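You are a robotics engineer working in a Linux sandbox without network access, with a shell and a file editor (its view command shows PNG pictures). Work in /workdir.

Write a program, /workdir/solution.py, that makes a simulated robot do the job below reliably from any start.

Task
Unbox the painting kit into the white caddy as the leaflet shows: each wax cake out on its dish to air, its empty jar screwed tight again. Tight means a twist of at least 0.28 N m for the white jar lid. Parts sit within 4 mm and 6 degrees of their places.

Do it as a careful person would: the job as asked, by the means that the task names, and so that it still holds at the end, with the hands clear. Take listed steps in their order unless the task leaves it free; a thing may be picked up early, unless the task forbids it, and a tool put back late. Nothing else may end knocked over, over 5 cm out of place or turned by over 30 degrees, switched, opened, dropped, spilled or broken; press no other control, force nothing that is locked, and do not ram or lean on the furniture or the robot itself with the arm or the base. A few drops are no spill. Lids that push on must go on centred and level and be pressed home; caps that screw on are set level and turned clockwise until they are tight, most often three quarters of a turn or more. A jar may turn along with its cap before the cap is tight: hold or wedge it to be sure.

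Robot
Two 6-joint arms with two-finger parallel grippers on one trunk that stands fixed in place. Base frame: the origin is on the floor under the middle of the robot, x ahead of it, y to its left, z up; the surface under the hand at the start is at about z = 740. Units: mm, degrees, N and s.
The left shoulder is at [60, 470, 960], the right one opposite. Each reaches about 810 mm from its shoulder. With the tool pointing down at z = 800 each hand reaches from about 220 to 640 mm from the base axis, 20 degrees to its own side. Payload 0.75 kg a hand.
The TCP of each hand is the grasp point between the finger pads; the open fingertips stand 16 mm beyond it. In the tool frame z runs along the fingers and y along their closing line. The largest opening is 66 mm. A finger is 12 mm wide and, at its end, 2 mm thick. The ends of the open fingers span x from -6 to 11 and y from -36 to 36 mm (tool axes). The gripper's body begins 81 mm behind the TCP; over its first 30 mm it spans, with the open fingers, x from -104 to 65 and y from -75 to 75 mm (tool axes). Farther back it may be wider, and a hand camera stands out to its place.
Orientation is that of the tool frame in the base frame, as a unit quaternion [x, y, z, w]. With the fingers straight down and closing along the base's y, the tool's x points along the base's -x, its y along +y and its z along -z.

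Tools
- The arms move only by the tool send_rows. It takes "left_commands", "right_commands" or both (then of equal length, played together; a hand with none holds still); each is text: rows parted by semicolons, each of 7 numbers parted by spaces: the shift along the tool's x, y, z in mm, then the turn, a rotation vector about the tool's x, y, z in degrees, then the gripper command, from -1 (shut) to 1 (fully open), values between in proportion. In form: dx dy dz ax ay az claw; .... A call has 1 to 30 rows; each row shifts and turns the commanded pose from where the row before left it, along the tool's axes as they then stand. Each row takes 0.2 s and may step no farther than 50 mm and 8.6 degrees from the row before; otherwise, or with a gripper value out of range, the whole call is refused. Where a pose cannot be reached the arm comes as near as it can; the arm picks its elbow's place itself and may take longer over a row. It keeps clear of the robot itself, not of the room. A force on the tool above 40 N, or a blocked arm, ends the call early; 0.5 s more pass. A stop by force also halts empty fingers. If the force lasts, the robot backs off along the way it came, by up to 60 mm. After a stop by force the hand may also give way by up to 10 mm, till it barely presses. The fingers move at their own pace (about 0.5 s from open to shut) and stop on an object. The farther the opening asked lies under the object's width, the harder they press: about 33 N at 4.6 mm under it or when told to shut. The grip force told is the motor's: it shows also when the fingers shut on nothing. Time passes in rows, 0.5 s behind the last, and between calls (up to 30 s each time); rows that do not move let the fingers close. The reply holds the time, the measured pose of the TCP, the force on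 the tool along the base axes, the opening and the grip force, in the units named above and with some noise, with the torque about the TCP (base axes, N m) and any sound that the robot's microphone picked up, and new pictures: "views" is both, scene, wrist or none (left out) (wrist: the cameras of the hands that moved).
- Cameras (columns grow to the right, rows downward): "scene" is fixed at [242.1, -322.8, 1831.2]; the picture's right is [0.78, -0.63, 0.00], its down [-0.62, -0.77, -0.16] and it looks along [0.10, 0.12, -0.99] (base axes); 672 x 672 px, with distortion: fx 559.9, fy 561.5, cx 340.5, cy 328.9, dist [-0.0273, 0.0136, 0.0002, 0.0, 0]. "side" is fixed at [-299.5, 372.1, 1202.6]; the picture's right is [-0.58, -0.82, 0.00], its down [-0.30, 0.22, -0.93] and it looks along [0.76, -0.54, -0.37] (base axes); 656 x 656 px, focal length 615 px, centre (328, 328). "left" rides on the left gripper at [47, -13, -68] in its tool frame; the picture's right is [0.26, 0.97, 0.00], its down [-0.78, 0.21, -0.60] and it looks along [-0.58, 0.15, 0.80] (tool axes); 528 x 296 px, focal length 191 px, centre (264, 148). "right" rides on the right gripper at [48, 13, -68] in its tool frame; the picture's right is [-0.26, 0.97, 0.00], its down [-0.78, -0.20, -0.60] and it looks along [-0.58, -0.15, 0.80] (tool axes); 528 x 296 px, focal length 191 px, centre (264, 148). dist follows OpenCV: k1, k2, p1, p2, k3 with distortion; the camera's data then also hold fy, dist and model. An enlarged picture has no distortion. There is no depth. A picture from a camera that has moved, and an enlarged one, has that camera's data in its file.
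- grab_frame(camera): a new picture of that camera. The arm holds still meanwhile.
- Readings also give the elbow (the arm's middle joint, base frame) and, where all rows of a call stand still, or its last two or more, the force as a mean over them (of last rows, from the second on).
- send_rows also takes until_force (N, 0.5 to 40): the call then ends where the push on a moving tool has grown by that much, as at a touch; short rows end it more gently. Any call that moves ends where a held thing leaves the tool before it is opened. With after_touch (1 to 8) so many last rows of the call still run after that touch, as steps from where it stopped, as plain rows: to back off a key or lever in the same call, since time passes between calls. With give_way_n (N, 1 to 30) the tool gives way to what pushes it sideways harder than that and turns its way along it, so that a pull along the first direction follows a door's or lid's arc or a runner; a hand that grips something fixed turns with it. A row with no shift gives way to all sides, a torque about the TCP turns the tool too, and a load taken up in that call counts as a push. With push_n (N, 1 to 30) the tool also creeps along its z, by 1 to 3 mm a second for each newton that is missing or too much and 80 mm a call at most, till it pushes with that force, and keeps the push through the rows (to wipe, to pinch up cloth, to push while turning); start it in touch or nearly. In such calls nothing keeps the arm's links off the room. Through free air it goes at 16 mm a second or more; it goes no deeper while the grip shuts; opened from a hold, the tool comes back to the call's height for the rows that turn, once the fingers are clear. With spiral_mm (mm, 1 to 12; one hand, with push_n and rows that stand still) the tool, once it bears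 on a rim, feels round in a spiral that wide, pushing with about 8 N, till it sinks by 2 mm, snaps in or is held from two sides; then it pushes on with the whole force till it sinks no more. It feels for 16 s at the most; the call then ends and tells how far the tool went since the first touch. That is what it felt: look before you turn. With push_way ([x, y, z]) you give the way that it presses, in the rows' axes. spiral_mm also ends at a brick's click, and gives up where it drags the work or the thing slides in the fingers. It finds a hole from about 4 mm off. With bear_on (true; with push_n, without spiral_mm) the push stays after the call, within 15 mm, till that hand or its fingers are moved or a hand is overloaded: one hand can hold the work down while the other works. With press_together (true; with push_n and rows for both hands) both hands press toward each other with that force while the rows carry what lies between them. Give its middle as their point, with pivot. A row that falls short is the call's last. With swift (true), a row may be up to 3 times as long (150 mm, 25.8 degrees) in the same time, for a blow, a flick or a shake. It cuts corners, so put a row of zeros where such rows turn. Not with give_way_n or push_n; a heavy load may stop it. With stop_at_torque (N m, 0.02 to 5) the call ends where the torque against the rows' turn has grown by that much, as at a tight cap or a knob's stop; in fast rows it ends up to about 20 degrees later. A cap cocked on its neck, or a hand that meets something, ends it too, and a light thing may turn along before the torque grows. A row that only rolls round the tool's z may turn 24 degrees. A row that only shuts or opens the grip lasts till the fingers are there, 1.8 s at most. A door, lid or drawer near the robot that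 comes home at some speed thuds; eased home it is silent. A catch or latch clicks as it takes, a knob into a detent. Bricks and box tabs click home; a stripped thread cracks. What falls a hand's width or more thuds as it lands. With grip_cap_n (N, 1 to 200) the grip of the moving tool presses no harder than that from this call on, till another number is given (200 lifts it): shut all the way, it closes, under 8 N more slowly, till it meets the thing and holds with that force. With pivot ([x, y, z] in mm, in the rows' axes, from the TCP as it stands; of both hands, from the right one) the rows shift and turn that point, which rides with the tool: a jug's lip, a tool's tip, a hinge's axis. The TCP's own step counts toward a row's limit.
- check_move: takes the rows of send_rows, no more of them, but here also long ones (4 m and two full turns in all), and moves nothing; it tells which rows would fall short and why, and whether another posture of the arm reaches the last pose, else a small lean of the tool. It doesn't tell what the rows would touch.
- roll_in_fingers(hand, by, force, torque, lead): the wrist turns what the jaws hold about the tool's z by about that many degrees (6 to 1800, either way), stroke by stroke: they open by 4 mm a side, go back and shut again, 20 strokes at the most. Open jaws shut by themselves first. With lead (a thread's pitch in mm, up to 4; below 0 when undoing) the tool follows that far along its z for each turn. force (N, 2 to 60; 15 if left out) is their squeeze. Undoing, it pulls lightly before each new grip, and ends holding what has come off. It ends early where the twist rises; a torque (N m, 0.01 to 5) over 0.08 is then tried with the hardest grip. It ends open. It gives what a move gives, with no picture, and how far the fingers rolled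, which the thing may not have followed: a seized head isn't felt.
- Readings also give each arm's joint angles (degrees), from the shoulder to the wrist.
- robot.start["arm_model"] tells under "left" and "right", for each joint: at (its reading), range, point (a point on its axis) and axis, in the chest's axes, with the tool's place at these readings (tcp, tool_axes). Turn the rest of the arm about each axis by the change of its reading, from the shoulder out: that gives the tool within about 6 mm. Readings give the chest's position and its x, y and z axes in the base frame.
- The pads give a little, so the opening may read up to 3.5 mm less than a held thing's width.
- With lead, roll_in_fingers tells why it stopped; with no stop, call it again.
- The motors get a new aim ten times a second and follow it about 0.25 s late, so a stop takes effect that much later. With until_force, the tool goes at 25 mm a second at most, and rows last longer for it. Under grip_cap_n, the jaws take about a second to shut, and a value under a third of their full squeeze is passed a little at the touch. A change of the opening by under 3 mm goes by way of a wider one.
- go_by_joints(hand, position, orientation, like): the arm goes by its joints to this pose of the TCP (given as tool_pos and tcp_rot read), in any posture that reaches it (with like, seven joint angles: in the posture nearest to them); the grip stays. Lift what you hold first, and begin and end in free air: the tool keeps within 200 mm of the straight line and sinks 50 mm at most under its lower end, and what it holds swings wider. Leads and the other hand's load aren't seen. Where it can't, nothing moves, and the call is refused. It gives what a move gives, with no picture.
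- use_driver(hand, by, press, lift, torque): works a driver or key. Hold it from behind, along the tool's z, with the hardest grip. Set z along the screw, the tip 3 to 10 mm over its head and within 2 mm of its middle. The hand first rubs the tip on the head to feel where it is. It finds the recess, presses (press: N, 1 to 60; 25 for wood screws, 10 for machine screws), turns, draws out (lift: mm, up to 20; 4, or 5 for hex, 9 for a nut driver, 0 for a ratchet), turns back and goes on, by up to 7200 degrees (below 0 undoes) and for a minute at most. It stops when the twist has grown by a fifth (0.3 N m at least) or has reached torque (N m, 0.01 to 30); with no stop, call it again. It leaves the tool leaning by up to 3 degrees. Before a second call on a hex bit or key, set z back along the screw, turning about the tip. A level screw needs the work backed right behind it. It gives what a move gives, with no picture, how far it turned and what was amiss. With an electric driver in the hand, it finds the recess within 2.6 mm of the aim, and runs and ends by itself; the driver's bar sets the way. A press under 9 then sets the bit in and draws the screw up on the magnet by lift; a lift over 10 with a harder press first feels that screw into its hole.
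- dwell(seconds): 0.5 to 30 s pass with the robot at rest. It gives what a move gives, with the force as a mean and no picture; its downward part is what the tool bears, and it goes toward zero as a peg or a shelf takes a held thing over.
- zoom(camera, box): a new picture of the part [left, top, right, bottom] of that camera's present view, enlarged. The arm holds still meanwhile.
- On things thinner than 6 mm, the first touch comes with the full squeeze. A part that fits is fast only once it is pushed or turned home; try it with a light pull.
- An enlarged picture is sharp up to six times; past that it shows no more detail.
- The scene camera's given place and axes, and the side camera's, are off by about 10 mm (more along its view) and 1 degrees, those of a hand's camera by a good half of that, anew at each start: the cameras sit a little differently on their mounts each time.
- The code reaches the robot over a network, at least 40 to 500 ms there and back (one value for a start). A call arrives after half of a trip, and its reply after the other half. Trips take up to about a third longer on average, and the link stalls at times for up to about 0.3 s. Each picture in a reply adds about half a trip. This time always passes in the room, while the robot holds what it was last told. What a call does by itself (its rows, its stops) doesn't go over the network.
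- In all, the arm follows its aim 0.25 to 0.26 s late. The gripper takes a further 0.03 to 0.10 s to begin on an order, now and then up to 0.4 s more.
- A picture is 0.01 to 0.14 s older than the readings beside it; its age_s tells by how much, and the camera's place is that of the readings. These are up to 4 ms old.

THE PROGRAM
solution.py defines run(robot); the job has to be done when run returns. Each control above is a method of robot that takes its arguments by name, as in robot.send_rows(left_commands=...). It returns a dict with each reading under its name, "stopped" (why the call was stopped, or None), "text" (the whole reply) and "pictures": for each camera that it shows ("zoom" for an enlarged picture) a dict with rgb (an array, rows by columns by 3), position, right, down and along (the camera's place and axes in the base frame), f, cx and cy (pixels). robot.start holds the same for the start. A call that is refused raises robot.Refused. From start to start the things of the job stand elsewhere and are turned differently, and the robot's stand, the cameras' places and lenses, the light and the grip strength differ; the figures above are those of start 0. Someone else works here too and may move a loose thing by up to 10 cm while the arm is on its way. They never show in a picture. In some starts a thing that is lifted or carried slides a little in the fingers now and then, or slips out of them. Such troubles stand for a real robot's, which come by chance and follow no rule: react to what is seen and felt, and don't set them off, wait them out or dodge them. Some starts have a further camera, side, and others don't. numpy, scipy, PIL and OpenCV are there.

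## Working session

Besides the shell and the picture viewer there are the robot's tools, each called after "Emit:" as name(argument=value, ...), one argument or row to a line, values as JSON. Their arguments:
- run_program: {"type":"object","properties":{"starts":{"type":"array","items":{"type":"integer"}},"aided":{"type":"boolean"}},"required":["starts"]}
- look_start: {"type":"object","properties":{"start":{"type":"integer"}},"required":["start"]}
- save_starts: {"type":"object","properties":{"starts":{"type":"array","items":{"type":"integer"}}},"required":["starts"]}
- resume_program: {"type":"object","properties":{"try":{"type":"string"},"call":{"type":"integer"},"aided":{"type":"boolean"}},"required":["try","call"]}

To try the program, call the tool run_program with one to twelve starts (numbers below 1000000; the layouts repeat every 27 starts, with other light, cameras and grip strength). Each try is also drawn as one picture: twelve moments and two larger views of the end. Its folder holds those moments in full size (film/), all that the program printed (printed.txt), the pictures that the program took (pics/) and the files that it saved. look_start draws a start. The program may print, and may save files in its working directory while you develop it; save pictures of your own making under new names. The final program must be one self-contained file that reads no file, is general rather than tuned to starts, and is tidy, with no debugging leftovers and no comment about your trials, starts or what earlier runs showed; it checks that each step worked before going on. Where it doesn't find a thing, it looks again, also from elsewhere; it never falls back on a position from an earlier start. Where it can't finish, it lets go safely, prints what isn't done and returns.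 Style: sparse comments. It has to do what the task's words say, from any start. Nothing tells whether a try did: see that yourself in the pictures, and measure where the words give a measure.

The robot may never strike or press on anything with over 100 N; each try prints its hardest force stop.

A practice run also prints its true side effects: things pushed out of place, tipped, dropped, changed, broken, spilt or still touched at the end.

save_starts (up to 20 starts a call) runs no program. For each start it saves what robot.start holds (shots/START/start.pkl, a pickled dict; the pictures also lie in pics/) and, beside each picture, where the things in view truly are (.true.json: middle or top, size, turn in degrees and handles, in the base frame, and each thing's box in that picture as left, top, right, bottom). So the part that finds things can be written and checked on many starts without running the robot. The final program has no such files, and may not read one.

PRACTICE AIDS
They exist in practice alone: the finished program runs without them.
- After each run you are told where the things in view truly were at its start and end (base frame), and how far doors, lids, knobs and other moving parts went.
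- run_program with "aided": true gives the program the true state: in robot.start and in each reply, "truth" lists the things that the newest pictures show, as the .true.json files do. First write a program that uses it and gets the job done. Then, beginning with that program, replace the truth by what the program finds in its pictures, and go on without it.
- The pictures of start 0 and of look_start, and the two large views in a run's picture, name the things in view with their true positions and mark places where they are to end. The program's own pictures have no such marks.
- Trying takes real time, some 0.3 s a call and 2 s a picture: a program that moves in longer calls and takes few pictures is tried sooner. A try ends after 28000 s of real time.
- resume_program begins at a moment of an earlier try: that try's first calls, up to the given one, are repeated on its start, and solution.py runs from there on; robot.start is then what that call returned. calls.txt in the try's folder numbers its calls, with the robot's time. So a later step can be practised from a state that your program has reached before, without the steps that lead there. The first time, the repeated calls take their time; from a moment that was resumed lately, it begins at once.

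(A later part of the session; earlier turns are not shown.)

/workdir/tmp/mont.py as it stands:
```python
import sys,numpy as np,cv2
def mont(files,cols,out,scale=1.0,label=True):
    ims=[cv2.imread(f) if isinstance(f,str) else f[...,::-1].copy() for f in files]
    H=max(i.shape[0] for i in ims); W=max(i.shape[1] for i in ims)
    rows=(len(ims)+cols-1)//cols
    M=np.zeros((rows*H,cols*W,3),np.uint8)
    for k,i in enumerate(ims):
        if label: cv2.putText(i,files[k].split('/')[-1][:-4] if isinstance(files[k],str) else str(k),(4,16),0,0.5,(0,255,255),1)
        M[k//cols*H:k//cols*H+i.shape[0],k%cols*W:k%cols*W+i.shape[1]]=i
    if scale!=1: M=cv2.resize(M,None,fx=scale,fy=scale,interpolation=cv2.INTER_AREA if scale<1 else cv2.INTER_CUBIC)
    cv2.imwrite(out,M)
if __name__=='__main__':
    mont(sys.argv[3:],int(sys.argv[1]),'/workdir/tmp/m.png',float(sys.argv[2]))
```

```bash
cd /workdir; cat src/i_plan.py src/j_survey.py
```

```text
# ---------------------------------------------------------------- choosing an arm, a grip and a way

STAND = box((-300, 165), (-600, 600), (0, 835))
CAMERA_SIGHT = vec(-0.58, 0, 0.81)


@functools.lru_cache(maxsize=None)
def hand_shape(side, width):
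    """Points on the hand, and the room that each is to be given."""
    points = []
    for s in (1, -1):
        for back in (0, 2.5, 5, 8, 11, 15, 19, 24, 29, 35, 42, 50, 58, 66):
            near_in, near_out, far_in, far_out = finger_section(s, width, back)
            points += [np.linspace(near_in, far_in, 4), np.linspace(near_out, far_out, 5)]
    body = box((-33, 25), (-75, 75), (-110, -81)) + box((42, 68), (-13 * side - 12, -13 * side + 12), (-96, -68))
    body += box((-35, 35), (-40, 40), (-200, -110)) + box((-23, 23), (-21, 21), (-16, 16)).moved(Pose((-83.5, 0, -130), about_y(-25)))
    points = np.vstack(points + [body.skin(14)])
    return points, np.clip(0.1 * (4 - points[:, 2]), 0, 7)


def aligned(thing, pose, grip, tool):
    """The tool's pose for this grip on a part at this pose, spun to lie nearest to the given tool."""
    spin = heading(pose.R.T @ tool.R[:, 1]) - heading(grip.R[:, 1])
    if thing.period:
        spin = thing.period * round(spin / thing.period)
    return pose * Pose(R=about_z(spin)) * grip


def way_in(tool):
    """Upward, in the plane of the fingers."""
    return unit(Z - tool.R[:, 1] * tool.R[2, 1])


class Stop:
    """A tool pose at which a part is taken or left, with the opening of the fingers there."""

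    def __init__(self, tool, q, opening, cost):
        self.tool, self.q, self.opening, self.cost = tool, q, opening, cost


class Transfer:
    def __init__(self, thing, arm, grip, pick, goal, drop, final):
        self.thing, self.arm, self.grip, self.pick, self.goal, self.drop, self.final = thing, arm, grip, pick, goal, drop, final
        self.cost = grip.cost + pick.cost + drop.cost


class Planner:
    def __init__(self, rig, things):
        self.rig, self.things, self.foreign = rig, things, None

    def obstacles(self, *without):
        bodies = [t.body() for t in self.things if t.pose is not None and t not in without]
        return sum(bodies, self.rig.site.solids() + STAND.moved(self.rig.from_base))

    def intrusion(self, points):
        """How deep points reach into the room over unknown things that stand round the board."""
        cells = (points[:, :2] + FIELD) / FOREIGN_CELL
        depth = ndimage.map_coordinates(self.foreign, cells.T, order=1, mode="nearest") + 12
        return float(np.minimum(depth, TABLE + 150 - points[:, 2]).max(initial=0))

    def posture_cost(self, q, tool):
        if q is None or (q < Q_LOW + 7).any() or (q > Q_HIGH - 7).any() or q[2] < 38 or abs(q[4]) < 14 or abs(q[3]) > 120:
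            return NEVER
        sight = angle(tool.R @ CAMERA_SIGHT, -Z)
        strain = vec(70 - q[2], 32 - abs(q[4]), abs(q[5]) - 145, abs(q[3]) - 20, sight - 25) / (16, 9, 12, 50, 22)
        return float((np.maximum(strain, 0) ** 2).sum()) + (q[4] < 0)

    def room_cost(self, arm, thing, pose, tool, width, obstacles):
        """The best opening of the fingers at this pose, and the cost of how narrow things are there."""
        obstacles, best = obstacles.near(tool((0, 0, -70)), 190), (NEVER, OPEN)
        for spare, extra in ((12, 0), (8, 0.6), (5, 2.5)):
            points, room = hand_shape(arm.side, min(width + spare, OPEN))
            points = tool(points)
            rising = [points + way_in(tool) * h for h in (0, 3, 12, 28)]
            gaps = [(obstacles.distance(p) - room).min() for p in rising]
            gap = min(gaps)
            if gap > 0.3 and min((thing.body(pose).distance(p) - 0.3 * room).min() for p in rising[::2]) > 0.5:
                cost = extra + 0.5 * max(5 - min(gaps[1:]), 0) ** 2 + 0.5 * self.intrusion(points)
                best = min(best, (cost, min(width + spare, OPEN)))
            if gap > 2.5 or gap < -4:
                break
        hidden = obstacles.hides([pose.p + Z * thing.depth(pose.R)], tool((47, 0, -68)) + 30 * Z)[0]
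        return best[0] + 6 * hidden, best[1]

    def stop(self, arm, thing, pose, grip, obstacles, limit=NEVER):
        """The best way for an arm to have this grip on a part at this pose, or None."""
        if not thing.period:
            pose = Pose(pose.p, about_z(heading(pose.R[:, 2])) @ about_y(angle(pose.R[:, 2], Z)))
        tools = [pose * Pose(R=about_z(spin)) * grip.pose for spin in np.arange(0, 360, thing.period or 10)]
        tools = [t for t in tools if t.R[2, 2] < -0.3 and abs(t.R[2, 1]) < 0.42]
        joints = [arm.joints_for(t, exact=False) for t in tools]
        costs = [self.posture_cost(q, t) + 12 * t.R[2, 1] ** 2 for q, t in zip(joints, tools)]
        best = None
        for k in np.argsort(costs):
            if costs[k] >= limit:
                break
            over = tools[k].shifted(way_in(tools[k]) * max(hover_height(thing, pose, tools[k]), thing.sink + 24))
            if self.posture_cost(arm.joints_for(over, joints[k], False), over) < NEVER:
                cost, opening = self.room_cost(arm, thing, pose, tools[k], grip.width, obstacles)
                if costs[k] + cost < limit:
                    limit, best = costs[k] + cost, Stop(tools[k], joints[k], opening, costs[k] + cost)
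        return best

    def picks(self, thing, pose, obstacles):
        found = [(arm, grip, self.stop(arm, thing, pose, grip, obstacles, 60)) for arm in self.rig.arms.values() for grip in thing.grips]
        return [f for f in found if f[2]]

    def best(self, thing, picks, goals, obstacles, final, drops):
        """The cheapest transfer by one of these picks to one of these poses; drops keeps what has been worked out."""
        best = None
        for arm, grip, pick in sorted(picks, key=lambda p: p[1].cost + p[2].cost):
            for goal in goals:
                if best is None or grip.cost + pick.cost < best.cost:
                    if (arm, grip, goal) not in drops:
                        drops[arm, grip, goal] = self.stop(arm, thing, goal.shifted(Z * thing.fall * final), grip, obstacles, 60)
                    drop = drops[arm, grip, goal]
                    if drop and (best is None or grip.cost + pick.cost + drop.cost < best.cost):
                        best = Transfer(thing, arm, grip, pick, goal, drop, final)
        return best

    def free_spots(self, thing, obstacles, middle):
        """Poses at which a part can be set down with room round it, on the board's front strip or in the cartons."""
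        site, R = self.rig.site, about_z(thing.yaw) @ about_y(thing.leans[0])
        spots = [site.poses["caddy"]((-137, y, BOARD)) for y in range(-120, 121, 30)]
        if not middle:
            spots += [site.poses[side + " carton"]((x, y, FLOOR)) for side in SIDE for x in (-85, -20, 45, 90) for y in (-50, 0, 50)]
        poses = [Pose(p + Z * thing.depth(R), R) for p in spots]
        skin = thing.solids.skin(8)
        tall = obstacles[obstacles.centre[:, 2] + obstacles.half.min(1) > FLOOR + 1]
        return [p for p in poses if tall.distance(p(skin)).min() > 14]

    def lift_way(self, thing, obstacles):
        """The direction in which a part comes up most freely, and how deep it would still cut into something."""
        skin, near = thing.pose(thing.solids.skin(5)), obstacles.near(thing.pose.p, thing.half + 70)
        start = min(near.distance(skin).min(), 0)
        ways = [Z] + [unit(Z + slope * flat(a)) for slope in (0.4, 0.9) for a in range(0, 360, 45)]
        cuts = [max(start - min(near.distance(skin + h * way).min() for h in (3, 6, 10, 16, 24)), 0) for way in ways]
        k = int(np.argmin([max(c, 0.4) + 2 * (1 - w[2]) for c, w in zip(cuts, ways)]))
        return ways[k], cuts[k]

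    def free_goals(self, thing):
        others = [t for t in self.things if t is not thing and t.pose is not None]
        skin = thing.solids.skin(6)
        return [g for g in thing.goals(self.rig.site)
                if all(t.body().distance(g(skin) + h * Z).min() > 0 for t in others for h in (0, 12, 30))]

    def toward_goal(self, thing, obstacles):
        """The next transfer that takes a part to its place: straight there, or to where another grip can take over."""
        goals, drops = self.free_goals(thing), {}
        if not goals or self.lift_way(thing, obstacles)[1] > 1.5:
            return None
        picks = self.picks(thing, thing.pose, obstacles)
        best = self.best(thing, picks, goals, obstacles, True, drops)
        cost = best.cost if best else NEVER
        if picks and cost > 11:
            for spot in self.free_spots(thing, obstacles, True) or self.free_spots(thing, obstacles, False):
                first = self.best(thing, picks, [spot], obstacles, False, drops)
                if first and first.cost + 6 < cost:
                    second = self.best(thing, self.picks(thing, spot, obstacles), goals, obstacles, True, drops)
                    if second and first.cost + second.cost + 6 < cost:
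                        best, cost = first, first.cost + second.cost + 6
        if best:
            best.total = cost
        return best

    def aside(self, thing, clear_of):
        """A transfer that takes a part out of the way of a point."""
        obstacles = self.obstacles(thing)
        if self.lift_way(thing, obstacles)[1] > 2.5:
            return None
        spots = [s for s in self.free_spots(thing, obstacles, False) if norm(s.p - clear_of) > 90 and abs(s.p[1]) > 80]
        return self.best(thing, self.picks(thing, thing.pose, obstacles), spots, obstacles, False, {})

    def next_transfer(self, thing):
        best = self.toward_goal(thing, self.obstacles(thing))
        if best and best.total < 30:
            return best
        points = [thing.pose.p] + [g.p for g in thing.goals(self.rig.site)]
        loose = [(t.body().distance(points).min(), k) for k, t in enumerate(self.things) if t is not thing and t.pose and not t.placed]
        for gap, k in sorted(loose):
            if gap < thing.solids.half[:, :2].max() + 22:
                move = self.aside(self.things[k], thing.pose.p)
                if move and (best is None or move.cost + 12 < best.total):
                    return move
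        return best

    def route(self, arm, goal):
        """Joint angles from where the arm is to the goal, raised in between as far as it takes to keep clear."""
        points = hand_shape(arm.side, round(max(arm.width, arm.opening)))[0][::5]
        if arm.load:
            points = np.vstack([points, arm.hold(arm.load.solids.skin(12))])
        obstacles, best = self.obstacles(arm.load), (NEVER, None)
        for lift in (0, 4, 8, 14, 22, 32):
            count = int(np.abs((goal - arm.q) / (4.5, 4.5, 5, 7, 7, 7)).max() * 1.15 + lift / 2) + 3
            share, edge = np.linspace(0, 1, count + 1), min(lift / 2.5 / count, 0.4) + 1e-9
            path = arm.q + np.outer(smooth((share - 0.6 * edge) / (1 - 1.2 * edge)), goal - arm.q)
            path[:, 1] -= lift * smooth(np.minimum(share, 1 - share) / edge)
            tools = [arm.true_pose(q) for q in path]
            clouds = np.array([t(points) for t in tools])
            gaps = vec(*[min(obstacles.near(t.p, 260).distance(c).min(), 30 - self.intrusion(c)) for t, c in zip(tools, clouds)])
            wanted = np.minimum(*[gaps[k] + 0.3 * np.linalg.norm(clouds - clouds[k], axis=2).max(1) for k in (0, -1)]).clip(None, 28)
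            lack = (wanted - gaps).max() if path[:, 1].min() > Q_LOW[1] + 2 else NEVER
            if lack < best[0] - 1:
                best = lack, path[1:]
            if lack < 4:
                break
        return list(best[1])


def smooth(share):
    t = np.clip(share, 0, 1)
    return 0.3 * t + 0.7 * (3 - 2 * t) * t * t


def hover_height(thing, pose, tool):
    """How far over a grip the fingertips are well clear of the part."""
    return float(max(pose.p[2] + thing.depth(-pose.R) - tool((PAD_X, 0, TIP))[2], 6) + 24)


# ---------------------------------------------------------------- keeping track of where everything is

FOREIGN_CELL = 4.0


def misplacement(thing, pose, goal):
    """How far a part is from a goal: sideways, in height, and in angle."""
    turn = abs(wrap(heading(goal.R.T @ pose.R[:, 0]), thing.period)) if thing.period else 0.0
    at = Z * (thing.sink - thing.half)
    return vec(norm((pose(at) - goal(at))[:2]), abs(pose.p[2] - goal.p[2]), max(angle(pose.R[:, 2], Z), turn))


class Inventory:
    def __init__(self, rig):
        self.rig, self.overhead = rig, Overhead(rig)
        self.things = [Cake("pink"), Cake("blue"), Jar(), Jar(), Tray(), Tray(), Tube("pink"), Tube("blue"),
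                       Pen("pink"), Pen("blue"), Tweezers()]
        self.planner = Planner(rig, self.things)

    def note(self, thing, sighting):
        thing.pose, thing.cov, thing.level = sighting.pose, sighting.cov, sighting.level

    def look(self, arm):
        """A view of the hand's camera, placed by the fixtures."""
        bodies = [t.body(arm.pose * arm.hold if t is arm.load else None) for t in self.things if t.pose is not None]
        self.rig.site.clutter = sum(bodies, Solids())
        return arm.look()

    def finder(self, view, point, *without):
        finder = Finder(view, self.rig.site, point)
        for thing in self.things:
            if thing.pose is not None and thing not in without and norm(thing.pose.p - point) < norm(view.pose.p - point) + 100:
                finder.add(thing)
        return finder

    def recheck(self, thing, view, doubt=1.5):
        """Fits a part where it is believed to be."""
        slack = (doubt, 0.5, 0.5, 1.5 * doubt) if thing.level else (1.5 * doubt, 2.5, 5, 4)
        cov = spread_of(thing, thing.pose.R, *slack)
        return Sighting(thing, view, self.planner.obstacles(thing), thing.pose, cov, 2 * doubt, thing.level)

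    def seek(self, thing, view, reach):
        """The best fit of a part within reach of where it is believed to be."""
        best = self.recheck(thing, view)
        if best.quality > 0.75 and thing.level:
            return best
        finder, axis = self.finder(view, thing.pose.p, thing), thing.pose.R[:, 2]
        best.quality -= 0.1 * (not thing.level)
        lean = min(thing.leans, key=lambda a: abs(a - angle(axis, Z)))
        R = swing(axis, about_z(heading(axis)) @ about_y(lean) @ Z) @ thing.pose.R
        found = [best, finder.sight(thing, Pose(finder.resting(thing, thing.pose.p, R)[0], R), True, 6)]
        if not thing.level:
            found.append(finder.sight(thing, thing.pose, False, 6))
        if max(s.quality for s in found) < 0.65:
            found += finder.find(thing, ZONE[np.linalg.norm((ZONE - thing.pose.p)[:, :2], axis=1) < reach], 6)
        return max(found, key=lambda s: s.quality + 0.03 * (s is best))

    def track_fixtures(self, view):
        site = self.rig.site
        for name in ("caddy", "left carton", "right carton"):
            pose = site.poses[name]
            e = site.edges(view, [name]).moved(pose.inv())

            def fit_from(start, reaches):
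                return fit_edges(lambda x: [(view, e.moved(pose * planar(*x)), None, True)], start, vec(30, 30, 8), reaches)

            fit = max((fit_from(np.zeros(3), r) for r in ((3, 2, 2), (14, 8, 4, 2, 2))), key=lambda f: f.count)
            if fit.share < 0.6:
                starts = np.mgrid[-96:97:16, -96:97:16, 0:1].reshape(3, -1).T
                fit = fit_from(max((fit_from(s, (16, 6)) for s in starts), key=lambda f: f.count).x, (16, 12, 8, 4, 2, 2))
            if fit.share > 0.5 and norm(fit.x * (1, 1, 3)) > 0.8:
                site.poses[name] = pose * planar(*fit.x)

    def survey(self):
        """Finds every part in the view from above; both arms are to be parked."""
        view = self.overhead.mosaic()
        if self.planner.foreign is None:
            self.overhead.refine(view)
        self.track_fixtures(view)
        for thing in self.things:
            if thing.pose is not None:
                sighting = self.recheck(thing, view)
                if sighting.quality < 0.5 and sighting.shown > 0.3 or norm(sighting.pose.p - thing.pose.p) > 3:
                    thing.pose, thing.placed = None, False
        finder = self.finder(view, DECK * Z)
        for kind in (Tray, Pen, Tube, Cake, Tweezers, Jar):
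            found = {}
            for thing in self.things:
                if isinstance(thing, kind) and thing.pose is None:
                    if thing.name not in found:
                        found[thing.name] = finder.search(thing)
                    if found[thing.name] and found[thing.name][0].quality > 0.55:
                        self.note(thing, found[thing.name].pop(0))
                        finder.add(thing)
        self.planner.foreign = self.foreign_map(view, finder.around)

    def foreign_map(self, view, known):
        """For each spot round the board, how deep it lies within things that are neither the table nor the kit."""
        grid = np.mgrid[-FIELD[0]:FIELD[0]:FOREIGN_CELL, -FIELD[1]:FIELD[1]:FOREIGN_CELL, TABLE:TABLE + 1].transpose(1, 2, 3, 0)[:, :, 0]
        uv = view.project(grid)
        light = np.log(cv2.GaussianBlur(view.img.mean(2), (0, 0), 1.2) + 10)
        sharp = cv2.blur((np.hypot(*np.gradient(light)) > 0.022).astype(np.float32), (9, 9))
        odd = (view.sample(uv, sharp) > 0.2) & (grid[..., 0] > -200) & (view.sample(uv, cv2.blur(view.hidden, (25, 25))) == 0)
        odd[odd] = ~known[known.half[:, 2] < 65].hides(grid[odd] + 3 * Z, view.pose.p, -9)
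        labels = ndimage.label(ndimage.binary_dilation(odd, iterations=2))[0]
        odd &= np.bincount(labels.ravel())[labels] > 150
        return FOREIGN_CELL * (ndimage.distance_transform_edt(ndimage.distance_transform_edt(~odd) < 16) - 16)
```

```bash
cd /workdir; cat src/k_handling.py src/m_job.py exp/dbg.py exp/e8.py exp/e10.py; cat tmp/ed.py tmp/rv.py tmp/t7.py tmp/t8.py
```

```text
# ---------------------------------------------------------------- picking up and setting down

class Replan(Trouble):
    """Things are not quite as the plan took them to be."""


def parked(arm):
    return inverse(arm.side, Pose((50, 200 * arm.side, 980), about_z(-90 * arm.side) @ DOWN))


def joint_line(arm, goal):
    return [arm.q + (goal - arm.q) * share for share in eased(np.abs(goal - arm.q).max() / 5)]


class Handler:
    def __init__(self, rig, stock):
        self.rig, self.stock, self.planner, self.active = rig, stock, stock.planner, None

    def travel(self, arm, q):
        if q is None:
            raise Trouble("the %s arm cannot reach that far" % arm.name)
        path = self.planner.route(arm, q)
        straight = [k for k, p in enumerate(path[:-1]) if abs(p[4]) < 9]
        first, last = (straight[0], straight[-1] + 1) if straight else (len(path), len(path))
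        legs = ((arm.follow, path[:first]), (lambda rest: arm.jump(rest[0]), path[last:]), (arm.follow, path[last + 1:]))
        if not all(go(leg) for go, leg in legs if leg):
            raise Trouble("the %s arm was stopped on its way" % arm.name)

    def park(self):
        if self.active:
            self.travel(self.active, parked(self.active))
            self.active = None

    def use(self, arm):
        if self.active is not arm:
            self.park()
            self.active = arm
        for attempt in range(3):
            if arm.known:
                return
            self.calibrate(arm, attempt)
        if not arm.known:
            raise Trouble("the %s hand's camera does not show the caddy" % arm.name)

    def within_reach(self, arm, tool):
        """Joint angles for a tool pose, drawn toward the shoulder as far as need be."""
        inward = unit((self.rig.from_base(shoulder(arm.side)) - tool.p) * (1, 1, 0))
        return next(q for q in (arm.joints_for(tool.shifted(15 * k * inward)) for k in range(30)) if q is not None and q[2] > 45)

    def calibrate(self, arm, attempt):
        s = arm.side
        self.travel(arm, self.within_reach(arm, Pose((-70 + 20 * attempt, (60 + 25 * attempt) * s, 960), about_z(-30 * s) @ DOWN)))
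        views = []
        for opening in (40, OPEN):
            arm.grip(opening)
            views.append((arm.picture((144, 70, 384, 204)), arm.width))
        if not arm.learn_mount(views):
            return
        view = self.stock.look(arm)
        if view.fixed:
            arm.gain = arm.gain * self.rig.site.colour_gain([view])
            self.travel(arm, self.within_reach(arm, Pose((-110, 120 * s, 890), about_z(-80 * s) @ about_y(10) @ DOWN)))
            self.stock.look(arm)

    def move(self, arm, target, step=12.0):
        if not arm.move(target, step):
            raise Trouble("the %s hand was stopped" % arm.name)

    def holds(self, arm, width):
        return max(width - 4.5, 0.4 * width) < arm.width < width + 3.5

    def pick(self, move):
        arm, thing, grip, tool = move.arm, move.thing, move.grip, move.pick.tool
        self.use(arm)
        arm.opening = move.pick.opening
        planned = thing.pose
        self.travel(arm, arm.joints_for(tool.shifted(way_in(tool) * hover_height(thing, planned, tool)), move.pick.q))
        for stage in range(2):
            self.examine(arm, thing, 100 if stage == 0 else 10)
            if norm(thing.pose.p - planned.p) > 3 or angle(thing.pose.R[:, 2], planned.R[:, 2]) > 4 or (
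                    thing.period and angle(thing.pose.R[:, 0] * np.sign(thing.pose.R[:, 0] @ planned.R[:, 0]), planned.R[:, 0]) > 4):
                raise Replan("the %s is not where it was thought to be" % thing.name)
            tool = aligned(thing, thing.pose, grip.pose, tool)
            if stage == 0:
                over = tool.shifted(way_in(tool) * (hover_height(thing, planned, tool) - 21))
                self.move(arm, over)
                arm.settle(over, (1.3, 3.0, 1.5), PAD_POINT, 3)
                self.move(arm, tool, 5)
            arm.settle(tool, (2.0, 2.0, 2.0) if stage == 0 else (1.1, 1.0, 1.5), PAD_POINT, 3)
        arm.grip(0, thing.squeeze)
        if not self.holds(arm, grip.width):
            arm.grip(move.pick.opening)
            raise Trouble("the fingers missed the %s" % thing.name)
        arm.load, arm.hold = thing, centred(thing, arm.pose.inv() * thing.pose, grip)
        arm.held_width, thing.placed = arm.width, False
        way = self.planner.lift_way(thing, self.planner.obstacles(thing))[0]
        self.move(arm, arm.pose.shifted(way * 30), 7)

    def examine(self, arm, thing, reach):
        sighting = self.stock.seek(thing, self.stock.look(arm), reach)
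        if sighting.quality < 0.45:
            thing.pose = None
            raise Trouble("the %s is not to be seen" % thing.name)
        self.stock.note(thing, sighting)

    def check_hold(self, arm):
        """Looks how the part sits in the fingers, and at the same time where the hand is."""
        thing = arm.load
        view = self.stock.look(arm)
        if arm.width < arm.held_width - max(0.25 * arm.held_width, 1.0):
            raise Trouble("the %s slipped out of the fingers" % thing.name)
        tool, around = view.tool, self.planner.obstacles(thing)
        pose = tool * arm.hold
        axes = np.kron(np.eye(2), tool.R)

        def fit(start, doubt):
            cov = axes @ np.diag(vec(doubt, 0.25, doubt, 0.7, 1.5 * doubt, 0.7) ** 2) @ axes.T
            return Sighting(thing, view, around, start, without_spin(thing, start.R, cov), 2 * doubt)

        best = fit(pose, 1.5)
        if best.quality < 0.6:
            starts = [pose.nudged(axes @ vec(x, 0, z, 0, a, 0)) for x, z, a in SLIDES]
            other = max((fit(s, 3) for s in starts), key=lambda s: s.quality)
            best = other if other.quality > best.quality + 0.15 else best
        if best.quality > 0.4:
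            arm.hold = tool.inv() * best.pose
        return best

    def place(self, move):
        arm, thing, goal = move.arm, move.thing, move.goal
        sink = thing.sink if move.final else 0.0
        down = -goal.R[2] * thing.depth(goal.R)

        def tool_at(height):
            return aligned(thing, goal.shifted(Z * height), arm.hold.inv(), move.drop.tool)

        self.travel(arm, arm.joints_for(tool_at(sink + 24), move.drop.q))
        self.check_hold(arm)
        for attempt in range(4):
            self.move(arm, tool_at(sink + 7), 7)
            self.check_hold(arm)
            tips = min(tool_at(0)(finger_section(s, arm.width, 0))[:, 2].min() for s in (1, -1))
            last = max(0.3, goal(down)[2] + sink + 1.0 - tips)
            if arm.ease_in(tool_at(last), arm.hold(down), sink - last, thing.play if move.final else 2.0):
                break
            self.move(arm, tool_at(sink + 14), 7)
        else:
            raise Trouble("the %s does not go into its place" % thing.name)
        self.release(arm, move.drop.opening, goal)
        sighting = self.stock.seek(thing, self.stock.look(arm), 40)
        self.stock.note(thing, sighting)
        thing.placed = bool(move.final and sighting.quality > 0.4 and (misplacement(thing, thing.pose, goal) < (3, 2.5, 4)).all())

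    def release(self, arm, opening, pose):
        thing = arm.load
        arm.grip(opening)
        arm.load, thing.pose, thing.level = None, aligned(thing, pose, Pose(), arm.pose * arm.hold), True
        self.move(arm, arm.pose.shifted(way_in(arm.pose) * hover_height(thing, pose, arm.pose)), 8)

    def report(self, trouble):
        print("Trying again:", trouble)

    def back_off(self):
        arm = self.active
        if arm is not None and arm.load is not None:
            raise SystemExit("still holding")
        if arm is not None:
            arm.move(arm.pose.shifted(way_in(arm.pose) * 30))

    def transfer(self, move):
        self.pick(move)
        self.place(move)


PAD_POINT = (PAD_X, 0, TIP - 5)
SLIDES = [(x, z, a) for x, z in ((0, 0), (5, 0), (-5, 0), (0, 5), (0, -4)) for a in (0, 12, -12)]


def centred(thing, hold, grip):
    """A part's pose in the tool frame once the fingers have squared it up."""
    meant = aligned(thing, Pose(), grip.pose, hold.inv()).inv()
    turn = swing(hold.R @ meant.R[1], Y)
    return Pose((hold.p[0], meant.p[1], hold.p[2]), turn @ hold.R)


# ---------------------------------------------------------------- the job

class Job:
    def __init__(self, robot):
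        self.rig = Rig(robot)
        self.stock = Inventory(self.rig)
        self.hands = Handler(self.rig, self.stock)

    def begin(self):
        arms = self.rig.arms.values()
        for arm in arms:
            arm.anchor()
        if not self.rig.follow({arm: joint_line(arm, parked(arm)) for arm in arms}):
            raise Trouble("the arms could not clear the view")
        if not any(self.stock.overhead.locate() for _ in range(3)):
            raise Trouble("the caddy is not to be seen")
        self.stock.survey()
        self.rig.from_base = self.stock.overhead.base_frame()

    def survey(self):
        self.hands.park()
        self.stock.survey()

    def put_away(self, thing):
        for _ in range(12):
            if thing.placed or thing.failures > 4:
                break
            try:
                if thing.pose is None:
                    raise Trouble("the %s is not to be seen" % thing.name)
                move = self.stock.planner.next_transfer(thing)
                if move is None:
                    raise Trouble("there is no way to take the %s to its place" % thing.name)
                self.hands.transfer(move)
            except Replan as trouble:
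                self.hands.report(trouble)
            except Trouble as trouble:
                self.hands.report(trouble)
                thing.failures += 1
                self.hands.back_off()
                self.survey()
        return thing.placed

import pickle, time, traceback
np.set_printoptions(suppress=True,linewidth=200,precision=2)
LOG=[]; KEEP={}; OUT=open('out.txt','w'); T0=time.time(); G={}
def say(*a): print(*a,file=OUT,flush=True)
_call=Rig.call
def call(self,control,**k):
    r=_call(self,control,**k)
    LOG.append(dict(c=control,k=k,r=dict(r),aim={n:a.aim.copy() for n,a in self.arms.items()},q={n:a.q.copy() for n,a in self.arms.items()},pose={n:(a.pose.p,a.pose.R) for n,a in self.arms.items()}))
    if control=='zoom' and k['camera']=='scene': LOG[-1]['r'].pop('pictures')
    if 'time' in r: self.time=r['time']
    if r.get('truth'): self.truth=r['truth']
    if control in ('send_rows','go_by_joints','roll_in_fingers') and extra(r): say('   !',len(LOG),control,extra(r))
    return r
Rig.call=call; Rig.time=0; Rig.truth=None
KNOWN=('time','left_','right_','chest','left joints','right joints','taken')
def extra(r): return [t for t in r['text'].split('\n') if t.strip() and not t.startswith(KNOWN)]
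def st(a,tag):
    say(tag,'t',a.rig.time,'p',a.pose.p,'lead',a.aim-a.q,'F',a.force,a.torque,'w',a.width)
def save():
    pickle.dump(LOG,open('log.pkl','wb')); pickle.dump(KEEP,open('keep.pkl','wb')); say('real',time.time()-T0)
def hook(cls,name):
    def deco(f):
        old=getattr(cls,name)
        setattr(cls,name,lambda self,*a,**k: f(old,self,*a,**k))
    return deco
def true_of(rig,thing,pose):
    if not rig.truth or 'C' not in G: return None
    key={'jar':'wax jar','lilac tray':'tray','wax cake':'cake'}.get(thing.noun,thing.noun)
    c=[t for t in rig.truth if key in t['name'] and 'lid' not in t['name'] and (not thing.colour or thing.colour in t['name'])]
    if not c: return None
    t=min(c,key=lambda t:norm(np.array(t['centre'])-G['C']-pose.p))
    return np.array(t['centre'])-G['C']+pose.R[:,2]*1.5*(thing.noun=='jar'),t['tilt'],t['yaw']
def vs(rig,thing,pose):
    t=true_of(rig,thing,pose); s=f"{pose.p} tilt {angle(pose.R[:,2],Z):.1f}"
    return s if t is None else s+f" err {pose.p-t[0]} true tilt {t[1]} yaw {t[2]}"
def pp(p): return p and (p.p,p.R)
@hook(Arm,'look')
def _(old,self,*a,**k):
    b=self.pose; v=old(self,*a,**k); LOG[-1].update(cam=pp(v.pose),tool=pp(v.tool),width=self.width,fixed=v.fixed,gain=self.gain,arm=self.name)
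    if 'job' in G: LOG[-1].update(things=[(pp(t.pose),t.level) for t in G['job'].stock.things],site={n:pp(p) for n,p in self.rig.site.poses.items()},hold=pp(self.hold),load=self.load and G['job'].stock.things.index(self.load))
    say('  look',len(LOG),self.name,'' if v.fixed else 'NOT FIXED',self.pose.minus(b),'F',self.force); return v
@hook(Arm,'settle')
def _(old,self,target,*a,**k):
    n=len(LOG); m=target.minus(self.pose); e=old(self,target,*a,**k); say('  settle',m[:3],'->',target.minus(self.pose),round(e,1),'in',len(LOG)-n,'F',self.force); return e
@hook(Arm,'grip')
def _(old,self,*a,**k):
    r=old(self,*a,**k); say('  grip',len(LOG),a,self.width,r[self.name+'_grip_force'],'F',self.force); return r
@hook(Inventory,'survey')
def _(old,self):
    m=self.overhead.mosaic
    def mosaic(*a,**k):
        v=m(*a,**k); G['v']=v; return v
    self.overhead.mosaic=mosaic; old(self); del self.overhead.mosaic; v=G['v']
    n=len([k for k in KEEP if k.startswith('survey')])
    KEEP[f'survey{n}']=dict(img=cv2.imencode('.jpg',np.clip(v.img,0,255).astype(np.uint8),[1,97])[1],hidden=np.packbits(v.hidden>0),f=v.f,c=v.c,pose=pp(v.pose),things=[(pp(t.pose),t.level) for t in self.things],foreign=self.planner.foreign,truth=self.rig.truth,call=len(LOG))
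    if 'C' not in G:
        c=self.overhead.base_frame().inv().p; G['C']=np.round((c-[20,-5,0])/50)*50*[1,1,0]+[20,-5,0]
    say('SURVEY',len(LOG),'t',self.rig.time,'C',G['C'],[(n,p.p) for n,p in self.rig.site.poses.items() if p is not FIXTURES[n][0]])
    for t in self.things: say('    ',t.name,t.pose and vs(self.rig,t,t.pose),'placed'*t.placed)
@hook(Inventory,'seek')
def _(old,self,thing,view,reach):
    s=old(self,thing,view,reach); LOG[-1].setdefault('sights',[]).append((self.things.index(thing),pp(s.pose)))
    say('  seek',thing.name,f'q {s.quality:.2f} shown {s.shown:.2f} tint {s.tint:.2f}',vs(self.rig,thing,s.pose),'' if s.level else 'LEANS'); return s
@hook(Handler,'check_hold')
def _(old,self,arm):
    h=arm.hold; s=old(self,arm); LOG[-1].setdefault('sights',[]).append((self.stock.things.index(arm.load),pp(s.pose)))
    say('  hold',f'q {s.quality:.2f} shown {s.shown:.2f}','d',arm.hold.minus(h),'w',arm.width,vs(self.rig,arm.load,arm.pose*arm.hold)); return s
def ttilt(T): return f"{angle(T.R[:,2],-Z)*np.sign(T.R[2,0]):.0f}"
@hook(Handler,'transfer')
def _(old,self,m):
    say('TRANSFER',len(LOG),'t',self.rig.time,'real',int(time.time()-T0),m.thing.name,m.arm.name,ttilt(m.pick.tool),ttilt(m.drop.tool),m.thing.pose.p,'->',m.goal.p,'final'*m.final,f'{m.pick.cost:.0f}+{m.drop.cost:.0f}','q',m.pick.q.round(),m.drop.q.round())
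    old(self,m); say('  =>','placed' if m.thing.placed else 'down',misplacement(m.thing,m.thing.pose,m.goal))
@hook(Arm,'ease_in')
def _(old,self,target,point,*a):
    n=len(LOG); r=old(self,target,point,*a)
    say('  ease',r,a,' '.join('(%.1f %.1f %.1f F%.0f)'%(*(Pose(*e['pose'][self.name])(point)-target(point)),e['r'].get(self.name+'_ft_force',[0,0,0])[2]) for e in LOG[n-1:]))
    return r
@hook(Handler,'report')
def _(old,self,t): say('TROUBLE',len(LOG),type(t).__name__,t)
@hook(Job,'__init__')
def _(old,self,robot): old(self,robot); G['job']=self
def guarded(f):
    def run(robot):
        try: f(robot)
        except BaseException: say('CRASH',traceback.format_exc()[-600:]); print('CRASH')
        finally: save()
    return run
Pen.sink=Tweezers.sink=50
@hook(Arm,'ease_in')
def _(old,self,target,point,depth,play):
    r=old(self,target,point,depth,play)
    return r or self.load.half>50 and (self.pose(point)-target(point))[2]<depth-15
@guarded
def run(robot):
    job=Job(robot); job.begin()
    for th in job.stock.things[8:]+job.stock.things[6:8]:
        th.failures=4 if th.half>50 else 0
        if th.half>50: job.hands.transfer(job.stock.planner.next_transfer(th))
        else: job.put_away(th)
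    job.survey()
def lids(job,jar):
    rig=job.rig; rig.call('grab_frame',camera='scene'); t=list(rig.truth); rig.call('grab_frame',camera=job.hands.active.name); t=rig.truth
    return [(np.array(t['centre'])-G['C'],t['yaw'],t['tilt'],t['name'][-3:]) for t in t if 'jar' in t['name'] and norm(np.array(t['centre'])-G['C']-jar.pose.p)<30]
def jar_test(job):
    rig=job.rig; P=job.stock.planner; H=job.hands
    jar=min(job.stock.things[2:4],key=lambda j:P.next_transfer(j).total); job.put_away(jar); arm=H.active
    say([t for t in rig.truth if 'jar' in t['name']])
    q=arm.joints_for(Pose(jar.pose.p+Z*40,DOWN)); q[5]=-140*(1 if arm.side<0 else -1)
    tool=arm.true_pose(q); g=Grip(Z*9.5,0,9,43); tool=aligned(jar,jar.pose,g.pose,tool)
    arm.opening=56; H.travel(arm,arm.joints_for(tool.shifted(Z*30),q)); H.examine(arm,jar,10); tool=aligned(jar,jar.pose,g.pose,tool)
    H.move(arm,tool,5); arm.settle(tool,(0.8,1,1),PAD_POINT,5); arm.grip(0,200); say(lids(job,jar))
    piv=arm.pose.inv()(jar.pose.p+Z*9.5); say('pivot',piv,'q',arm.q)
    def turn(deg,n,**k):
        r=rig.call('send_rows',**{arm.name+'_commands':';'.join(['0 0 0 0 0 %f -1'%deg]*n)},pivot=piv.tolist(),**k)
        say('turn',deg*n,k,'q5',arm.q[5].round(1),'F',arm.force,'T',arm.torque,'dp',arm.pose(piv)-jar.pose.p-Z*9.5,lids(job,jar))
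    turn(4,8); turn(4,8,stop_at_torque=0.4)
    for n in (10,20,30):
        turn(0,4,push_n=n); turn(4,10,push_n=n,stop_at_torque=0.45)
    turn(-4,8,push_n=30); turn(-4,8,push_n=30); turn(4,20,push_n=30,stop_at_torque=0.45)
    arm.anchor(); arm.grip(56); H.move(arm,arm.pose.shifted(Z*40)); say(lids(job,jar))
Pen.sink=Tweezers.sink=50
@hook(Arm,'ease_in')
def _(old,self,target,point,depth,play):
    r=old(self,target,point,depth,play)
    return r or self.load.half>50 and (self.pose(point)-target(point))[2]<depth-15
@guarded
def run(robot):
    job=Job(robot); job.begin()
    if G['C'][0]<500: return jar_test(job)
    for th in job.stock.things[8:]+job.stock.things[6:8]:
        if th.half>50: job.hands.transfer(job.stock.planner.next_transfer(th))
        else: job.put_away(th)
    job.survey()
def sub(f,a,b,n=1):
    f='/workdir/src/'+f if '/' not in f else f
    s=open(f).read(); assert s.count(a)>=1,(f,a); open(f,'w').write(s.replace(a,b) if n==0 else s.replace(a,b,n))
def between(f,a,b,new):
    f='/workdir/src/'+f if '/' not in f else f
    s=open(f).read(); i=s.index(a); j=s.index(b,i+1) if b else len(s); open(f,'w').write(s[:i]+new+s[j:])
# replay helpers: log(d), view_at(L,n) -> (view, inv)
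exec(open('/workdir/tmp/lib.py').read())
class Fake:
    def __init__(s): s.start=pickle.load(open('/workdir/shots/0/start.pkl','rb'))
def log(d): return pickle.load(open(glob.glob('/workdir/runs/'+d+'*')[0]+'/log.pkl','rb'))
def view_at(L,n):
    e=L[n-1]; v=View(list(e['r']['pictures'].values())[0],e['gain']); v.pose=Pose(*e['cam']); v.tool=Pose(*e['tool']); v.hidden=finger_mask(v,v.tool,e['width'])
    rig=Rig(Fake()); inv=Inventory(rig)
    for t,(p,l) in zip(inv.things,e['things']): t.pose=p and Pose(*p); t.level=l
    for k,p in e['site'].items(): rig.site.poses[k]=Pose(*p)
    return v,inv,e
def overlay(L,n,k=2,site=False):
    v,inv,e=view_at(L,n); im=draw(v,np.zeros((0,3)),k=k)
    for i,p in e.get('sights',[]):
        p=Pose(*p); th=inv.things[i]; draw(v,th.outline(p.inv()(v.pose.p)).moved(p),k=k,im=im)
    if site: ed=inv.rig.site.edges(v); draw(v,ed,k=k,im=im,ok=np.zeros(len(ed),bool))
    cv2.putText(im,str(n),(5,20),0,0.7,(255,255,0),2)
    return im
if __name__=='__main__' and len(sys.argv)>2 and sys.argv[0].endswith('rv.py'):
    ims=[]
    for a in sys.argv[1:]:
        if 'start' in a: L=log(a)
        else: ims.append(overlay(L,int(a.rstrip('s')),1.5 if len(sys.argv)<7 else 1,a.endswith('s')))
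    mont(ims,2 if len(ims)<5 else 3,'/workdir/tmp/m.png')
__name__='x'; exec(open('/workdir/tmp/t2.py').read()); import time
class Fake:
    def __init__(s,d): s.start=pickle.load(open('shots/0/start.pkl','rb'))
def offline(d):
    rig=Rig(Fake(d)); s=int(d.split('start')[1]); rig.from_base=Pose(-caddy_of(s)); inv=Inventory(rig); v=mosaic_of(d)
    inv.overhead.mosaic=lambda: v; inv.overhead.refine=lambda v:None
    return rig,inv,v
def err(th,T):
    c=[t for t in T if t.name==th.name]
    if th.pose is None: return 'MISSING'
    if not c: return 'none'
    pose=th.pose; t=min(c,key=lambda t:norm(t.pose.p-pose.p)); tilt=angle(pose.R[:,2],Z)
    return f"d{np.round(pose.p-t.pose.p,1)} tilt {tilt:.0f}/{t.t['tilt']}" if norm(pose.p-t.pose.p)>2 or abs(tilt-t.t['tilt'])>3 else ''
if sys.argv[1]=='survey':
  for d in sys.argv[2:]:
    rig,inv,v=offline(d); T=survey_truth(d); t0=time.time(); inv.survey()
    print(d[-7:],f'{time.time()-t0:.0f}s',*[f'{t.name}: {err(t,T)};' for t in inv.things if err(t,T)],[(n,p.p) for n,p in rig.site.poses.items() if p is not FIXTURES[n][0]])
    pickle.dump(([(t.pose and (t.pose.p,t.pose.R),t.level) for t in inv.things],inv.planner.foreign),open(d+'/inv.pkl','wb'))
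    im=u8(cv2.resize(v.img,None,fx=.25,fy=.25,interpolation=cv2.INTER_AREA)); g=np.argwhere((inv.planner.foreign>0)&(inv.planner.foreign<6))*4-FIELD
    for u in (v.project(np.c_[g,np.full(len(g),740)])/4).astype(int): cv2.circle(im,tuple(u.tolist()),1,(255,0,0),-1)
    show(im,'f'+d[-2:])
def loaded(d):
    rig,inv,v=offline(d); P,F=pickle.load(open(d+'/inv.pkl','rb')); inv.planner.foreign=F
    for t,(p,l) in zip(inv.things,P): t.pose=p and Pose(*p); t.level=l
    return rig,inv
def tilt(T): return f"{angle(T.R[:,2],-Z)*np.sign(T.R[2,0]):.0f}"
if sys.argv[1]=='plan':
  for d in sys.argv[2:]:
    rig,inv=loaded(d); P=inv.planner; t0=time.time(); out=[]
    for th in inv.things:
        for k in range(4):
            if th.pose is None or th.placed: break
            m=P.next_transfer(th)
            if m is None: out.append(th.name+' NONE'); break
            out.append(f"{m.thing.name[0]}{m.thing.noun.split()[-1]}:{m.arm.name[0].upper()}{tilt(m.pick.tool)}/{tilt(m.drop.tool)}{'' if m.final else '>'} {m.pick.cost:.0f}+{m.drop.cost:.0f}")
            m.thing.pose=m.goal; m.thing.placed=m.final; m.thing.level=True
    print(d[-7:],caddy_of(int(d[-2:]))[:2],f'{time.time()-t0:.0f}s',' | '.join(out))
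import sys; sys.argv=['x','none']
exec(open('/workdir/tmp/t7.py').read())
rig,inv=loaded('runs/011_start27'); P=inv.planner
R=rig.arms['right']
for th in (inv.things[8],inv.things[10],):
    print(th.name,th.pose.p,th.pose.R[:,2],th.pose.R[:,0])
    ob=P.obstacles(th)
    for g in th.grips:
      for spin in (0,180):
        t=th.pose*Pose(R=about_z(spin))*g.pose
        if t.R[2,2]>-0.3: continue
        pts,room=hand_shape(-1.0,g.width+8); pts=t(pts); d=ob.distance(pts)-room; k=d.argmin()
        print(t.p,t.R[:,2],t.R[:,0],R.joints_for(t,exact=False),P.posture_cost(R,t),d[k],pts[k],P.room_cost(R,th,th.pose,t,g.width,ob))
```

```bash
cd /workdir; grep -n "" runs/017_start33/out.txt | sed -n '1,200p' | grep -A45 "TRANSFER.*pink tube" | cut -c1-420 | head -70; ls runs/017_start33 runs/017_start33/film; cat tmp/lib.py
```

```text
71:TRANSFER 125 t 182.6 real 290 pink tube right 12 12 [-131.99 -251.74  780.  ] -> [-137.  -30.  776.]  0+0 q [ 20.  19. 118.  16.  42.  80.] [  55.   36.   89.  -15.   48. -115.]
72:  look 128 right  [ 0.6   0.57  0.25  0.07 -0.05  0.04] F [ 0.9 -0.2  1.4]
73:  seek pink tube q 0.95 shown 1.00 tint 1.00 [-131.72 -251.73  779.95] tilt 0.0 err [ 0.28  1.27 -0.05] true tilt 0 yaw 90.0 
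74:  settle [-1.01  0.93 -0.35] -> [-0.53  0.42 -0.08  0.11  0.33  0.1 ] 0.6 in 1 F [0.  0.5 0.2]
75:  settle [ 0.12  0.25 -0.34] -> [ 0.12  0.25 -0.34  0.08 -0.26  0.08] 0.2 in 0 F [0.1 0.6 2. ]
76:  look 132 right  [ 0.19  0.16 -0.12  0.04  0.03 -0.01] F [0.1 0.6 2. ]
77:  seek pink tube q 0.94 shown 0.98 tint 1.00 [-131.67 -251.76  780.  ] tilt 0.1 err [ 0.33  1.24 -0.  ] true tilt 0 yaw 90.0 
78:  settle [-0.01  0.05 -0.17] -> [-0.01  0.05 -0.17  0.06 -0.29  0.1 ] 0.2 in 0 F [0.1 0.6 2. ]
79:  grip 133 (0, 20) 24.0 18.3 F [0.1 0.3 3.4]
80:  look 137 right  [-0.93  0.18 -0.42  0.16  0.06  0.07] F [-2.7 -4.9 -0.2]
81:  hold q 0.86 shown 0.57 d [ 0.15 -0.04  0.5  -0.17  0.8  -0.04] w 24.0 [-140.25  -31.47  798.72] tilt 0.7 err [-0.25  0.53 -1.28] true tilt 1 yaw -19.0
82:  look 139 right  [0.03 0.04 0.13 0.   0.   0.03] F [-2.1 -3.   1.6]
83:  hold q 0.83 shown 0.56 d [ 0.17 -0.02 -0.03 -0.09  0.49 -0.02] w 24.0 [-139.09  -31.05  780.49] tilt 0.5 err [-0.09 -0.05 -0.51] true tilt 1 yaw -19.0
84:  ease True (-0.3, 2.0) (-2.0 -1.3 4.1 F0) (-0.8 -0.7 1.4 F1) (-1.8 -1.3 -1.0 F2)
85:  grip 142 (37,) 37.1 0.2 F [-3.9 -4.4  0.9]
86:  look 144 right  [ 0.16 -0.03 -0.19  0.09 -0.04 -0.1 ] F [ 0.5  0.2 -2.6]
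87:  seek pink tube q 0.94 shown 1.00 tint 1.00 [-139.03  -31.27  775.94] tilt 0.1 err [-0.03 -0.27 -0.06] true tilt 0 yaw -19.0 
88:  => down [2.39 0.06 0.13]
89:TRANSFER 144 t 223.0 real 345 pink tube left 36 36 [-139.03  -31.27  775.94] -> [ 65. 105. 803.] final 0+1 q [ 56.  49.  71.  29.  30. 133.] [  43.   52.   58.  -22.   38. -143.]
90:  grip 147 (40,) 40.0 0.1 F [-5.2  5.9 -1.5]
91:  grip 149 (66.0,) 66.0 0.1 F [-1.8  2.4 -1.2]
92:  look 151 left  [-3.08  0.62  2.18 -2.28  3.14  2.72] F [-1.8  2.4 -1.2]
93:  look 153 left  [ 0.15  0.21  0.55 -0.1   0.21 -0.04] F [0.  0.7 1. ]
94:  look 156 left  [-1.74 -0.95  0.27  0.1   0.16 -0.29] F [ 1.  -1.7  1.5]
95:  seek pink tube q 0.96 shown 1.00 tint 1.00 [-139.06  -31.6   775.9 ] tilt 0.1 err [-0.06 -0.6  -0.1 ] true tilt 0 yaw -19.0 
96:  settle [-0.31 -0.86  1.37] -> [-0.31 -0.86  1.37 -0.45  0.22  0.27] 0.7 in 0 F [-1.1  2.1  1.8]
97:  settle [ 0.23  0.44 -1.05] -> [ 0.23  0.44 -1.05  0.35  0.19  0.19] 0.6 in 0 F [-0.2 -0.5  1.3]
98:  look 159 left  [-0.08 -0.15  0.08 -0.01  0.01 -0.02] F [-0.2 -0.5  1.3]
99:  seek pink tube q 0.96 shown 0.95 tint 1.00 [-139.3   -31.64  775.79] tilt 0.1 err [-0.3  -0.64 -0.21] true tilt 0 yaw -19.0 
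100:  settle [ 0.07  0.56 -1.24] -> [-0.02  0.37 -0.93  0.31  0.03  0.03] 1.0 in 1 F [-0.1 -0.9  0.8]
101:  grip 161 (0, 20) 24.0 18.7 F [-1.5  0.7  1.8]
102:  look 166 left  [ 0.21  0.48 -0.21 -0.11 -0.01  0.03] F [-5.4  6.4  0.3]
103:  hold q 0.87 shown 0.50 d [-3.98 -0.02 -0.35 -0.04 -8.62 -0.04] w 24.0 [ 62.25 108.15 844.19] tilt 8.9 err [-2.75  1.15  1.19] true tilt 2 yaw 43.0
104:  look 168 left  [-0.05  0.21 -0.22  0.03 -0.01  0.06] F [ 6.  -7.3 -2.2]
105:  hold q 0.87 shown 0.50 d [ 0.02 -0.03  0.17 -0.08  0.23 -0.08] w 24.0 [ 64.2  103.14 833.99] tilt 0.7 err [-2.8   1.14  0.99] true tilt 7 yaw 42.0
106:  ease False (24.7, 0.45) (-0.9 -2.4 30.9 F0) (1.2 -0.9 31.0 F-2) (1.4 -0.4 31.3 F-3) (0.2 -0.6 31.0 F-3) (0.3 -0.6 31.1 F-2) (-0.1 -0.2 30.8 F-2) (-1.0 1.3 30.2 F-2) (-0.1 0.6 30.7 F-2) (-0.0 0.5 31.3 F-3)
107:  look 179 left  [-0.01 -0.14  0.1  -0.05 -0.02 -0.03] F [0.5 0.7 0.8]
108:  hold q 0.87 shown 0.50 d [ 0.19 -0.01  0.06 -0.04  0.34 -0.04] w 24.0 [ 65.48 105.03 837.57] tilt 0.5 err [-2.52  1.03  0.57] true tilt 7 yaw 43.0
109:  ease False (24.7, 0.45) (0.6 0.1 34.2 F0) (0.7 -0.3 32.1 F1) (1.0 -0.6 30.3 F2) (0.9 -0.5 28.5 F1) (-0.1 0.1 26.8 F1) (-0.3 0.3 25.4 F2) (-0.2 -0.0 25.1 F1) (-0.1 0.1 24.7 F3) (-0.1 0.1 24.7 F4) (0.1 -0.0 24.8 F4) (0.5 -0.1 24.8 F5) (0.7 -0.2 24.9 F4) (0.8 -0.3 24.9 F4)
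110:  look 194 left  [-0.1   0.03 -0.06  0.   -0.01 -0.02] F [ 1.  -0.9  0.8]
111:  hold q 0.79 shown 0.50 d [0.09 0.01 0.2  0.02 0.07 0.02] w 24.0 [ 65.89 103.92 836.39] tilt 0.4 err [-2.11  0.92  1.39] true tilt 5 yaw 43.0
112:  ease False (24.7, 0.45) (1.1 -1.3 33.2 F0) (0.9 -1.4 31.6 F2) (-0.0 -0.5 28.9 F2) (-0.4 1.8 25.7 F1) (-0.9 0.3 25.3 F1) (-0.5 -0.7 25.3 F1) (0.4 -0.7 25.1 F0) (1.0 -0.5 24.9 F4) (0.6 -0.2 24.7 F4) (0.6 -0.2 24.7 F5) (1.1 -0.2 24.7 F5) (1.2 -0.3 24.7 F5) (1.2 -0.4 24.6 F7) (0.4 -0.1 24.2 F6)
113:  look 210 left  [-0.22  0.07 -0.16  0.05  0.   -0.01] F [-1.8  0.5  0.9]
114:  hold q 0.87 shown 0.50 d [-0.01 -0.    0.04 -0.01  0.24 -0.01] w 24.0 [ 66.75 104.64 835.12] tilt 0.8 err [-2.25  0.64  1.12] true tilt 6 yaw 43.0
115:  ease False (24.7, 0.45) (2.3 -0.6 32.0 F0) (0.3 -1.7 29.9 F1) (-1.4 0.7 25.9 F1) (-1.0 -0.2 25.9 F1) (0.2 0.0 26.5 F1) (-0.1 -0.5 25.2 F1) (-0.4 -1.1 24.9 F2) (1.1 -1.4 26.0 F2) (1.2 -1.5 24.6 F3) (1.2 -1.5 24.7 F4) (0.5 -0.8 24.5 F6) (-0.4 -0.1 24.2 F4) (-0.5 0.1 24.3 F2) (-0.6 0.3 24.4 F1)
116:TROUBLE 224 Trouble the pink tube does not go into its place
117:CRASH Trouble("the %s does not go into its place" % thing.name)
118:<run_path>.Trouble: the pink tube does not go into its place
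119:
120:During handling of the above exception, another exception occurred:
121:
122:Traceback (most recent call last):
123:  File "solution.py", line 2053, in run
124:    try: f(robot)
125:         ~^^^^^^^
126:  File "solution.py", line 2088, in run
127:    else: job.put_away(th)
128:          ~~~~~~~~~~~~^^^^
129:  File "solution.py", line 1966, in put_away
130:    self.hands.back_off()
131:    ~~~~~~~~~~~~~~~~~~~^^
132:  File "solution.py", line 1907, in back_off
133:    raise SystemExit("still holding")
134:SystemExit: still holding
runs/017_start33:
calls.txt
film
film.png
keep.pkl
log.pkl
out.txt
pics
printed.txt
solution.py

runs/017_start33/film:
00_0s.png
01_8s.png
02_52s.png
03_68s.png
04_85s.png
05_113s.png
06_133s.png
07_166s.png
08_201s.png
09_229s.png
10_278s.png
11_322s.png
import glob,pickle
src=''.join(open(f).read() for f in sorted(glob.glob('/workdir/src/[a-y]_*.py')))
exec(compile(src,'/workdir/tmp/all.py','exec'),globals())
open('/workdir/tmp/all.py','w').write(src)
import sys; sys.path.insert(0,'/workdir/tmp')
from mont import mont
np.set_printoptions(suppress=True,linewidth=200,precision=2)
def draw(v,e,pose=None,ok=None,k=1,im=None):
    if im is None:
        im=np.clip(v.img,0,255).astype(np.uint8); im=cv2.resize(im,None,fx=k,fy=k,interpolation=cv2.INTER_CUBIC)
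    uv=(v.project(e.p if hasattr(e,'p') else e,pose)+0.5)*k-0.5
    for i,u in enumerate(uv):
        if np.abs(u).max()<5000: cv2.circle(im,tuple(int(round(a*16)) for a in u),14,(0,255,0) if ok is None or ok[i] else (255,0,0),-1,cv2.LINE_AA,4)
    return im
def caddy_of(s):
    from truth import truth
    C=np.array([t for t in truth(s%27) if 'tweez' in t['name']][0]['centre'])+[43,282,0]; C=np.round((C-[20,-5,0])/50)*50+[20,-5,0]; C[2]=0
    return C
def mosaic_of(d):
    K=pickle.load(open(d+'/keep.pkl','rb')); R=K['pose'][1]
    v=View(dict(rgb=K['img'],f=K['f'],cx=K['c'][0]+.5,cy=K['c'][1]+.5,position=K['pose'][0],right=R[:,0],down=R[:,1],along=R[:,2])); v.hidden=K['hidden'].astype(np.float32)
    return v
def u8(img): return np.clip(img,0,255).astype(np.uint8)
def show(im,name='m'): cv2.imwrite(f'/workdir/tmp/{name}.png',np.ascontiguousarray(u8(im)[...,::-1]))
```

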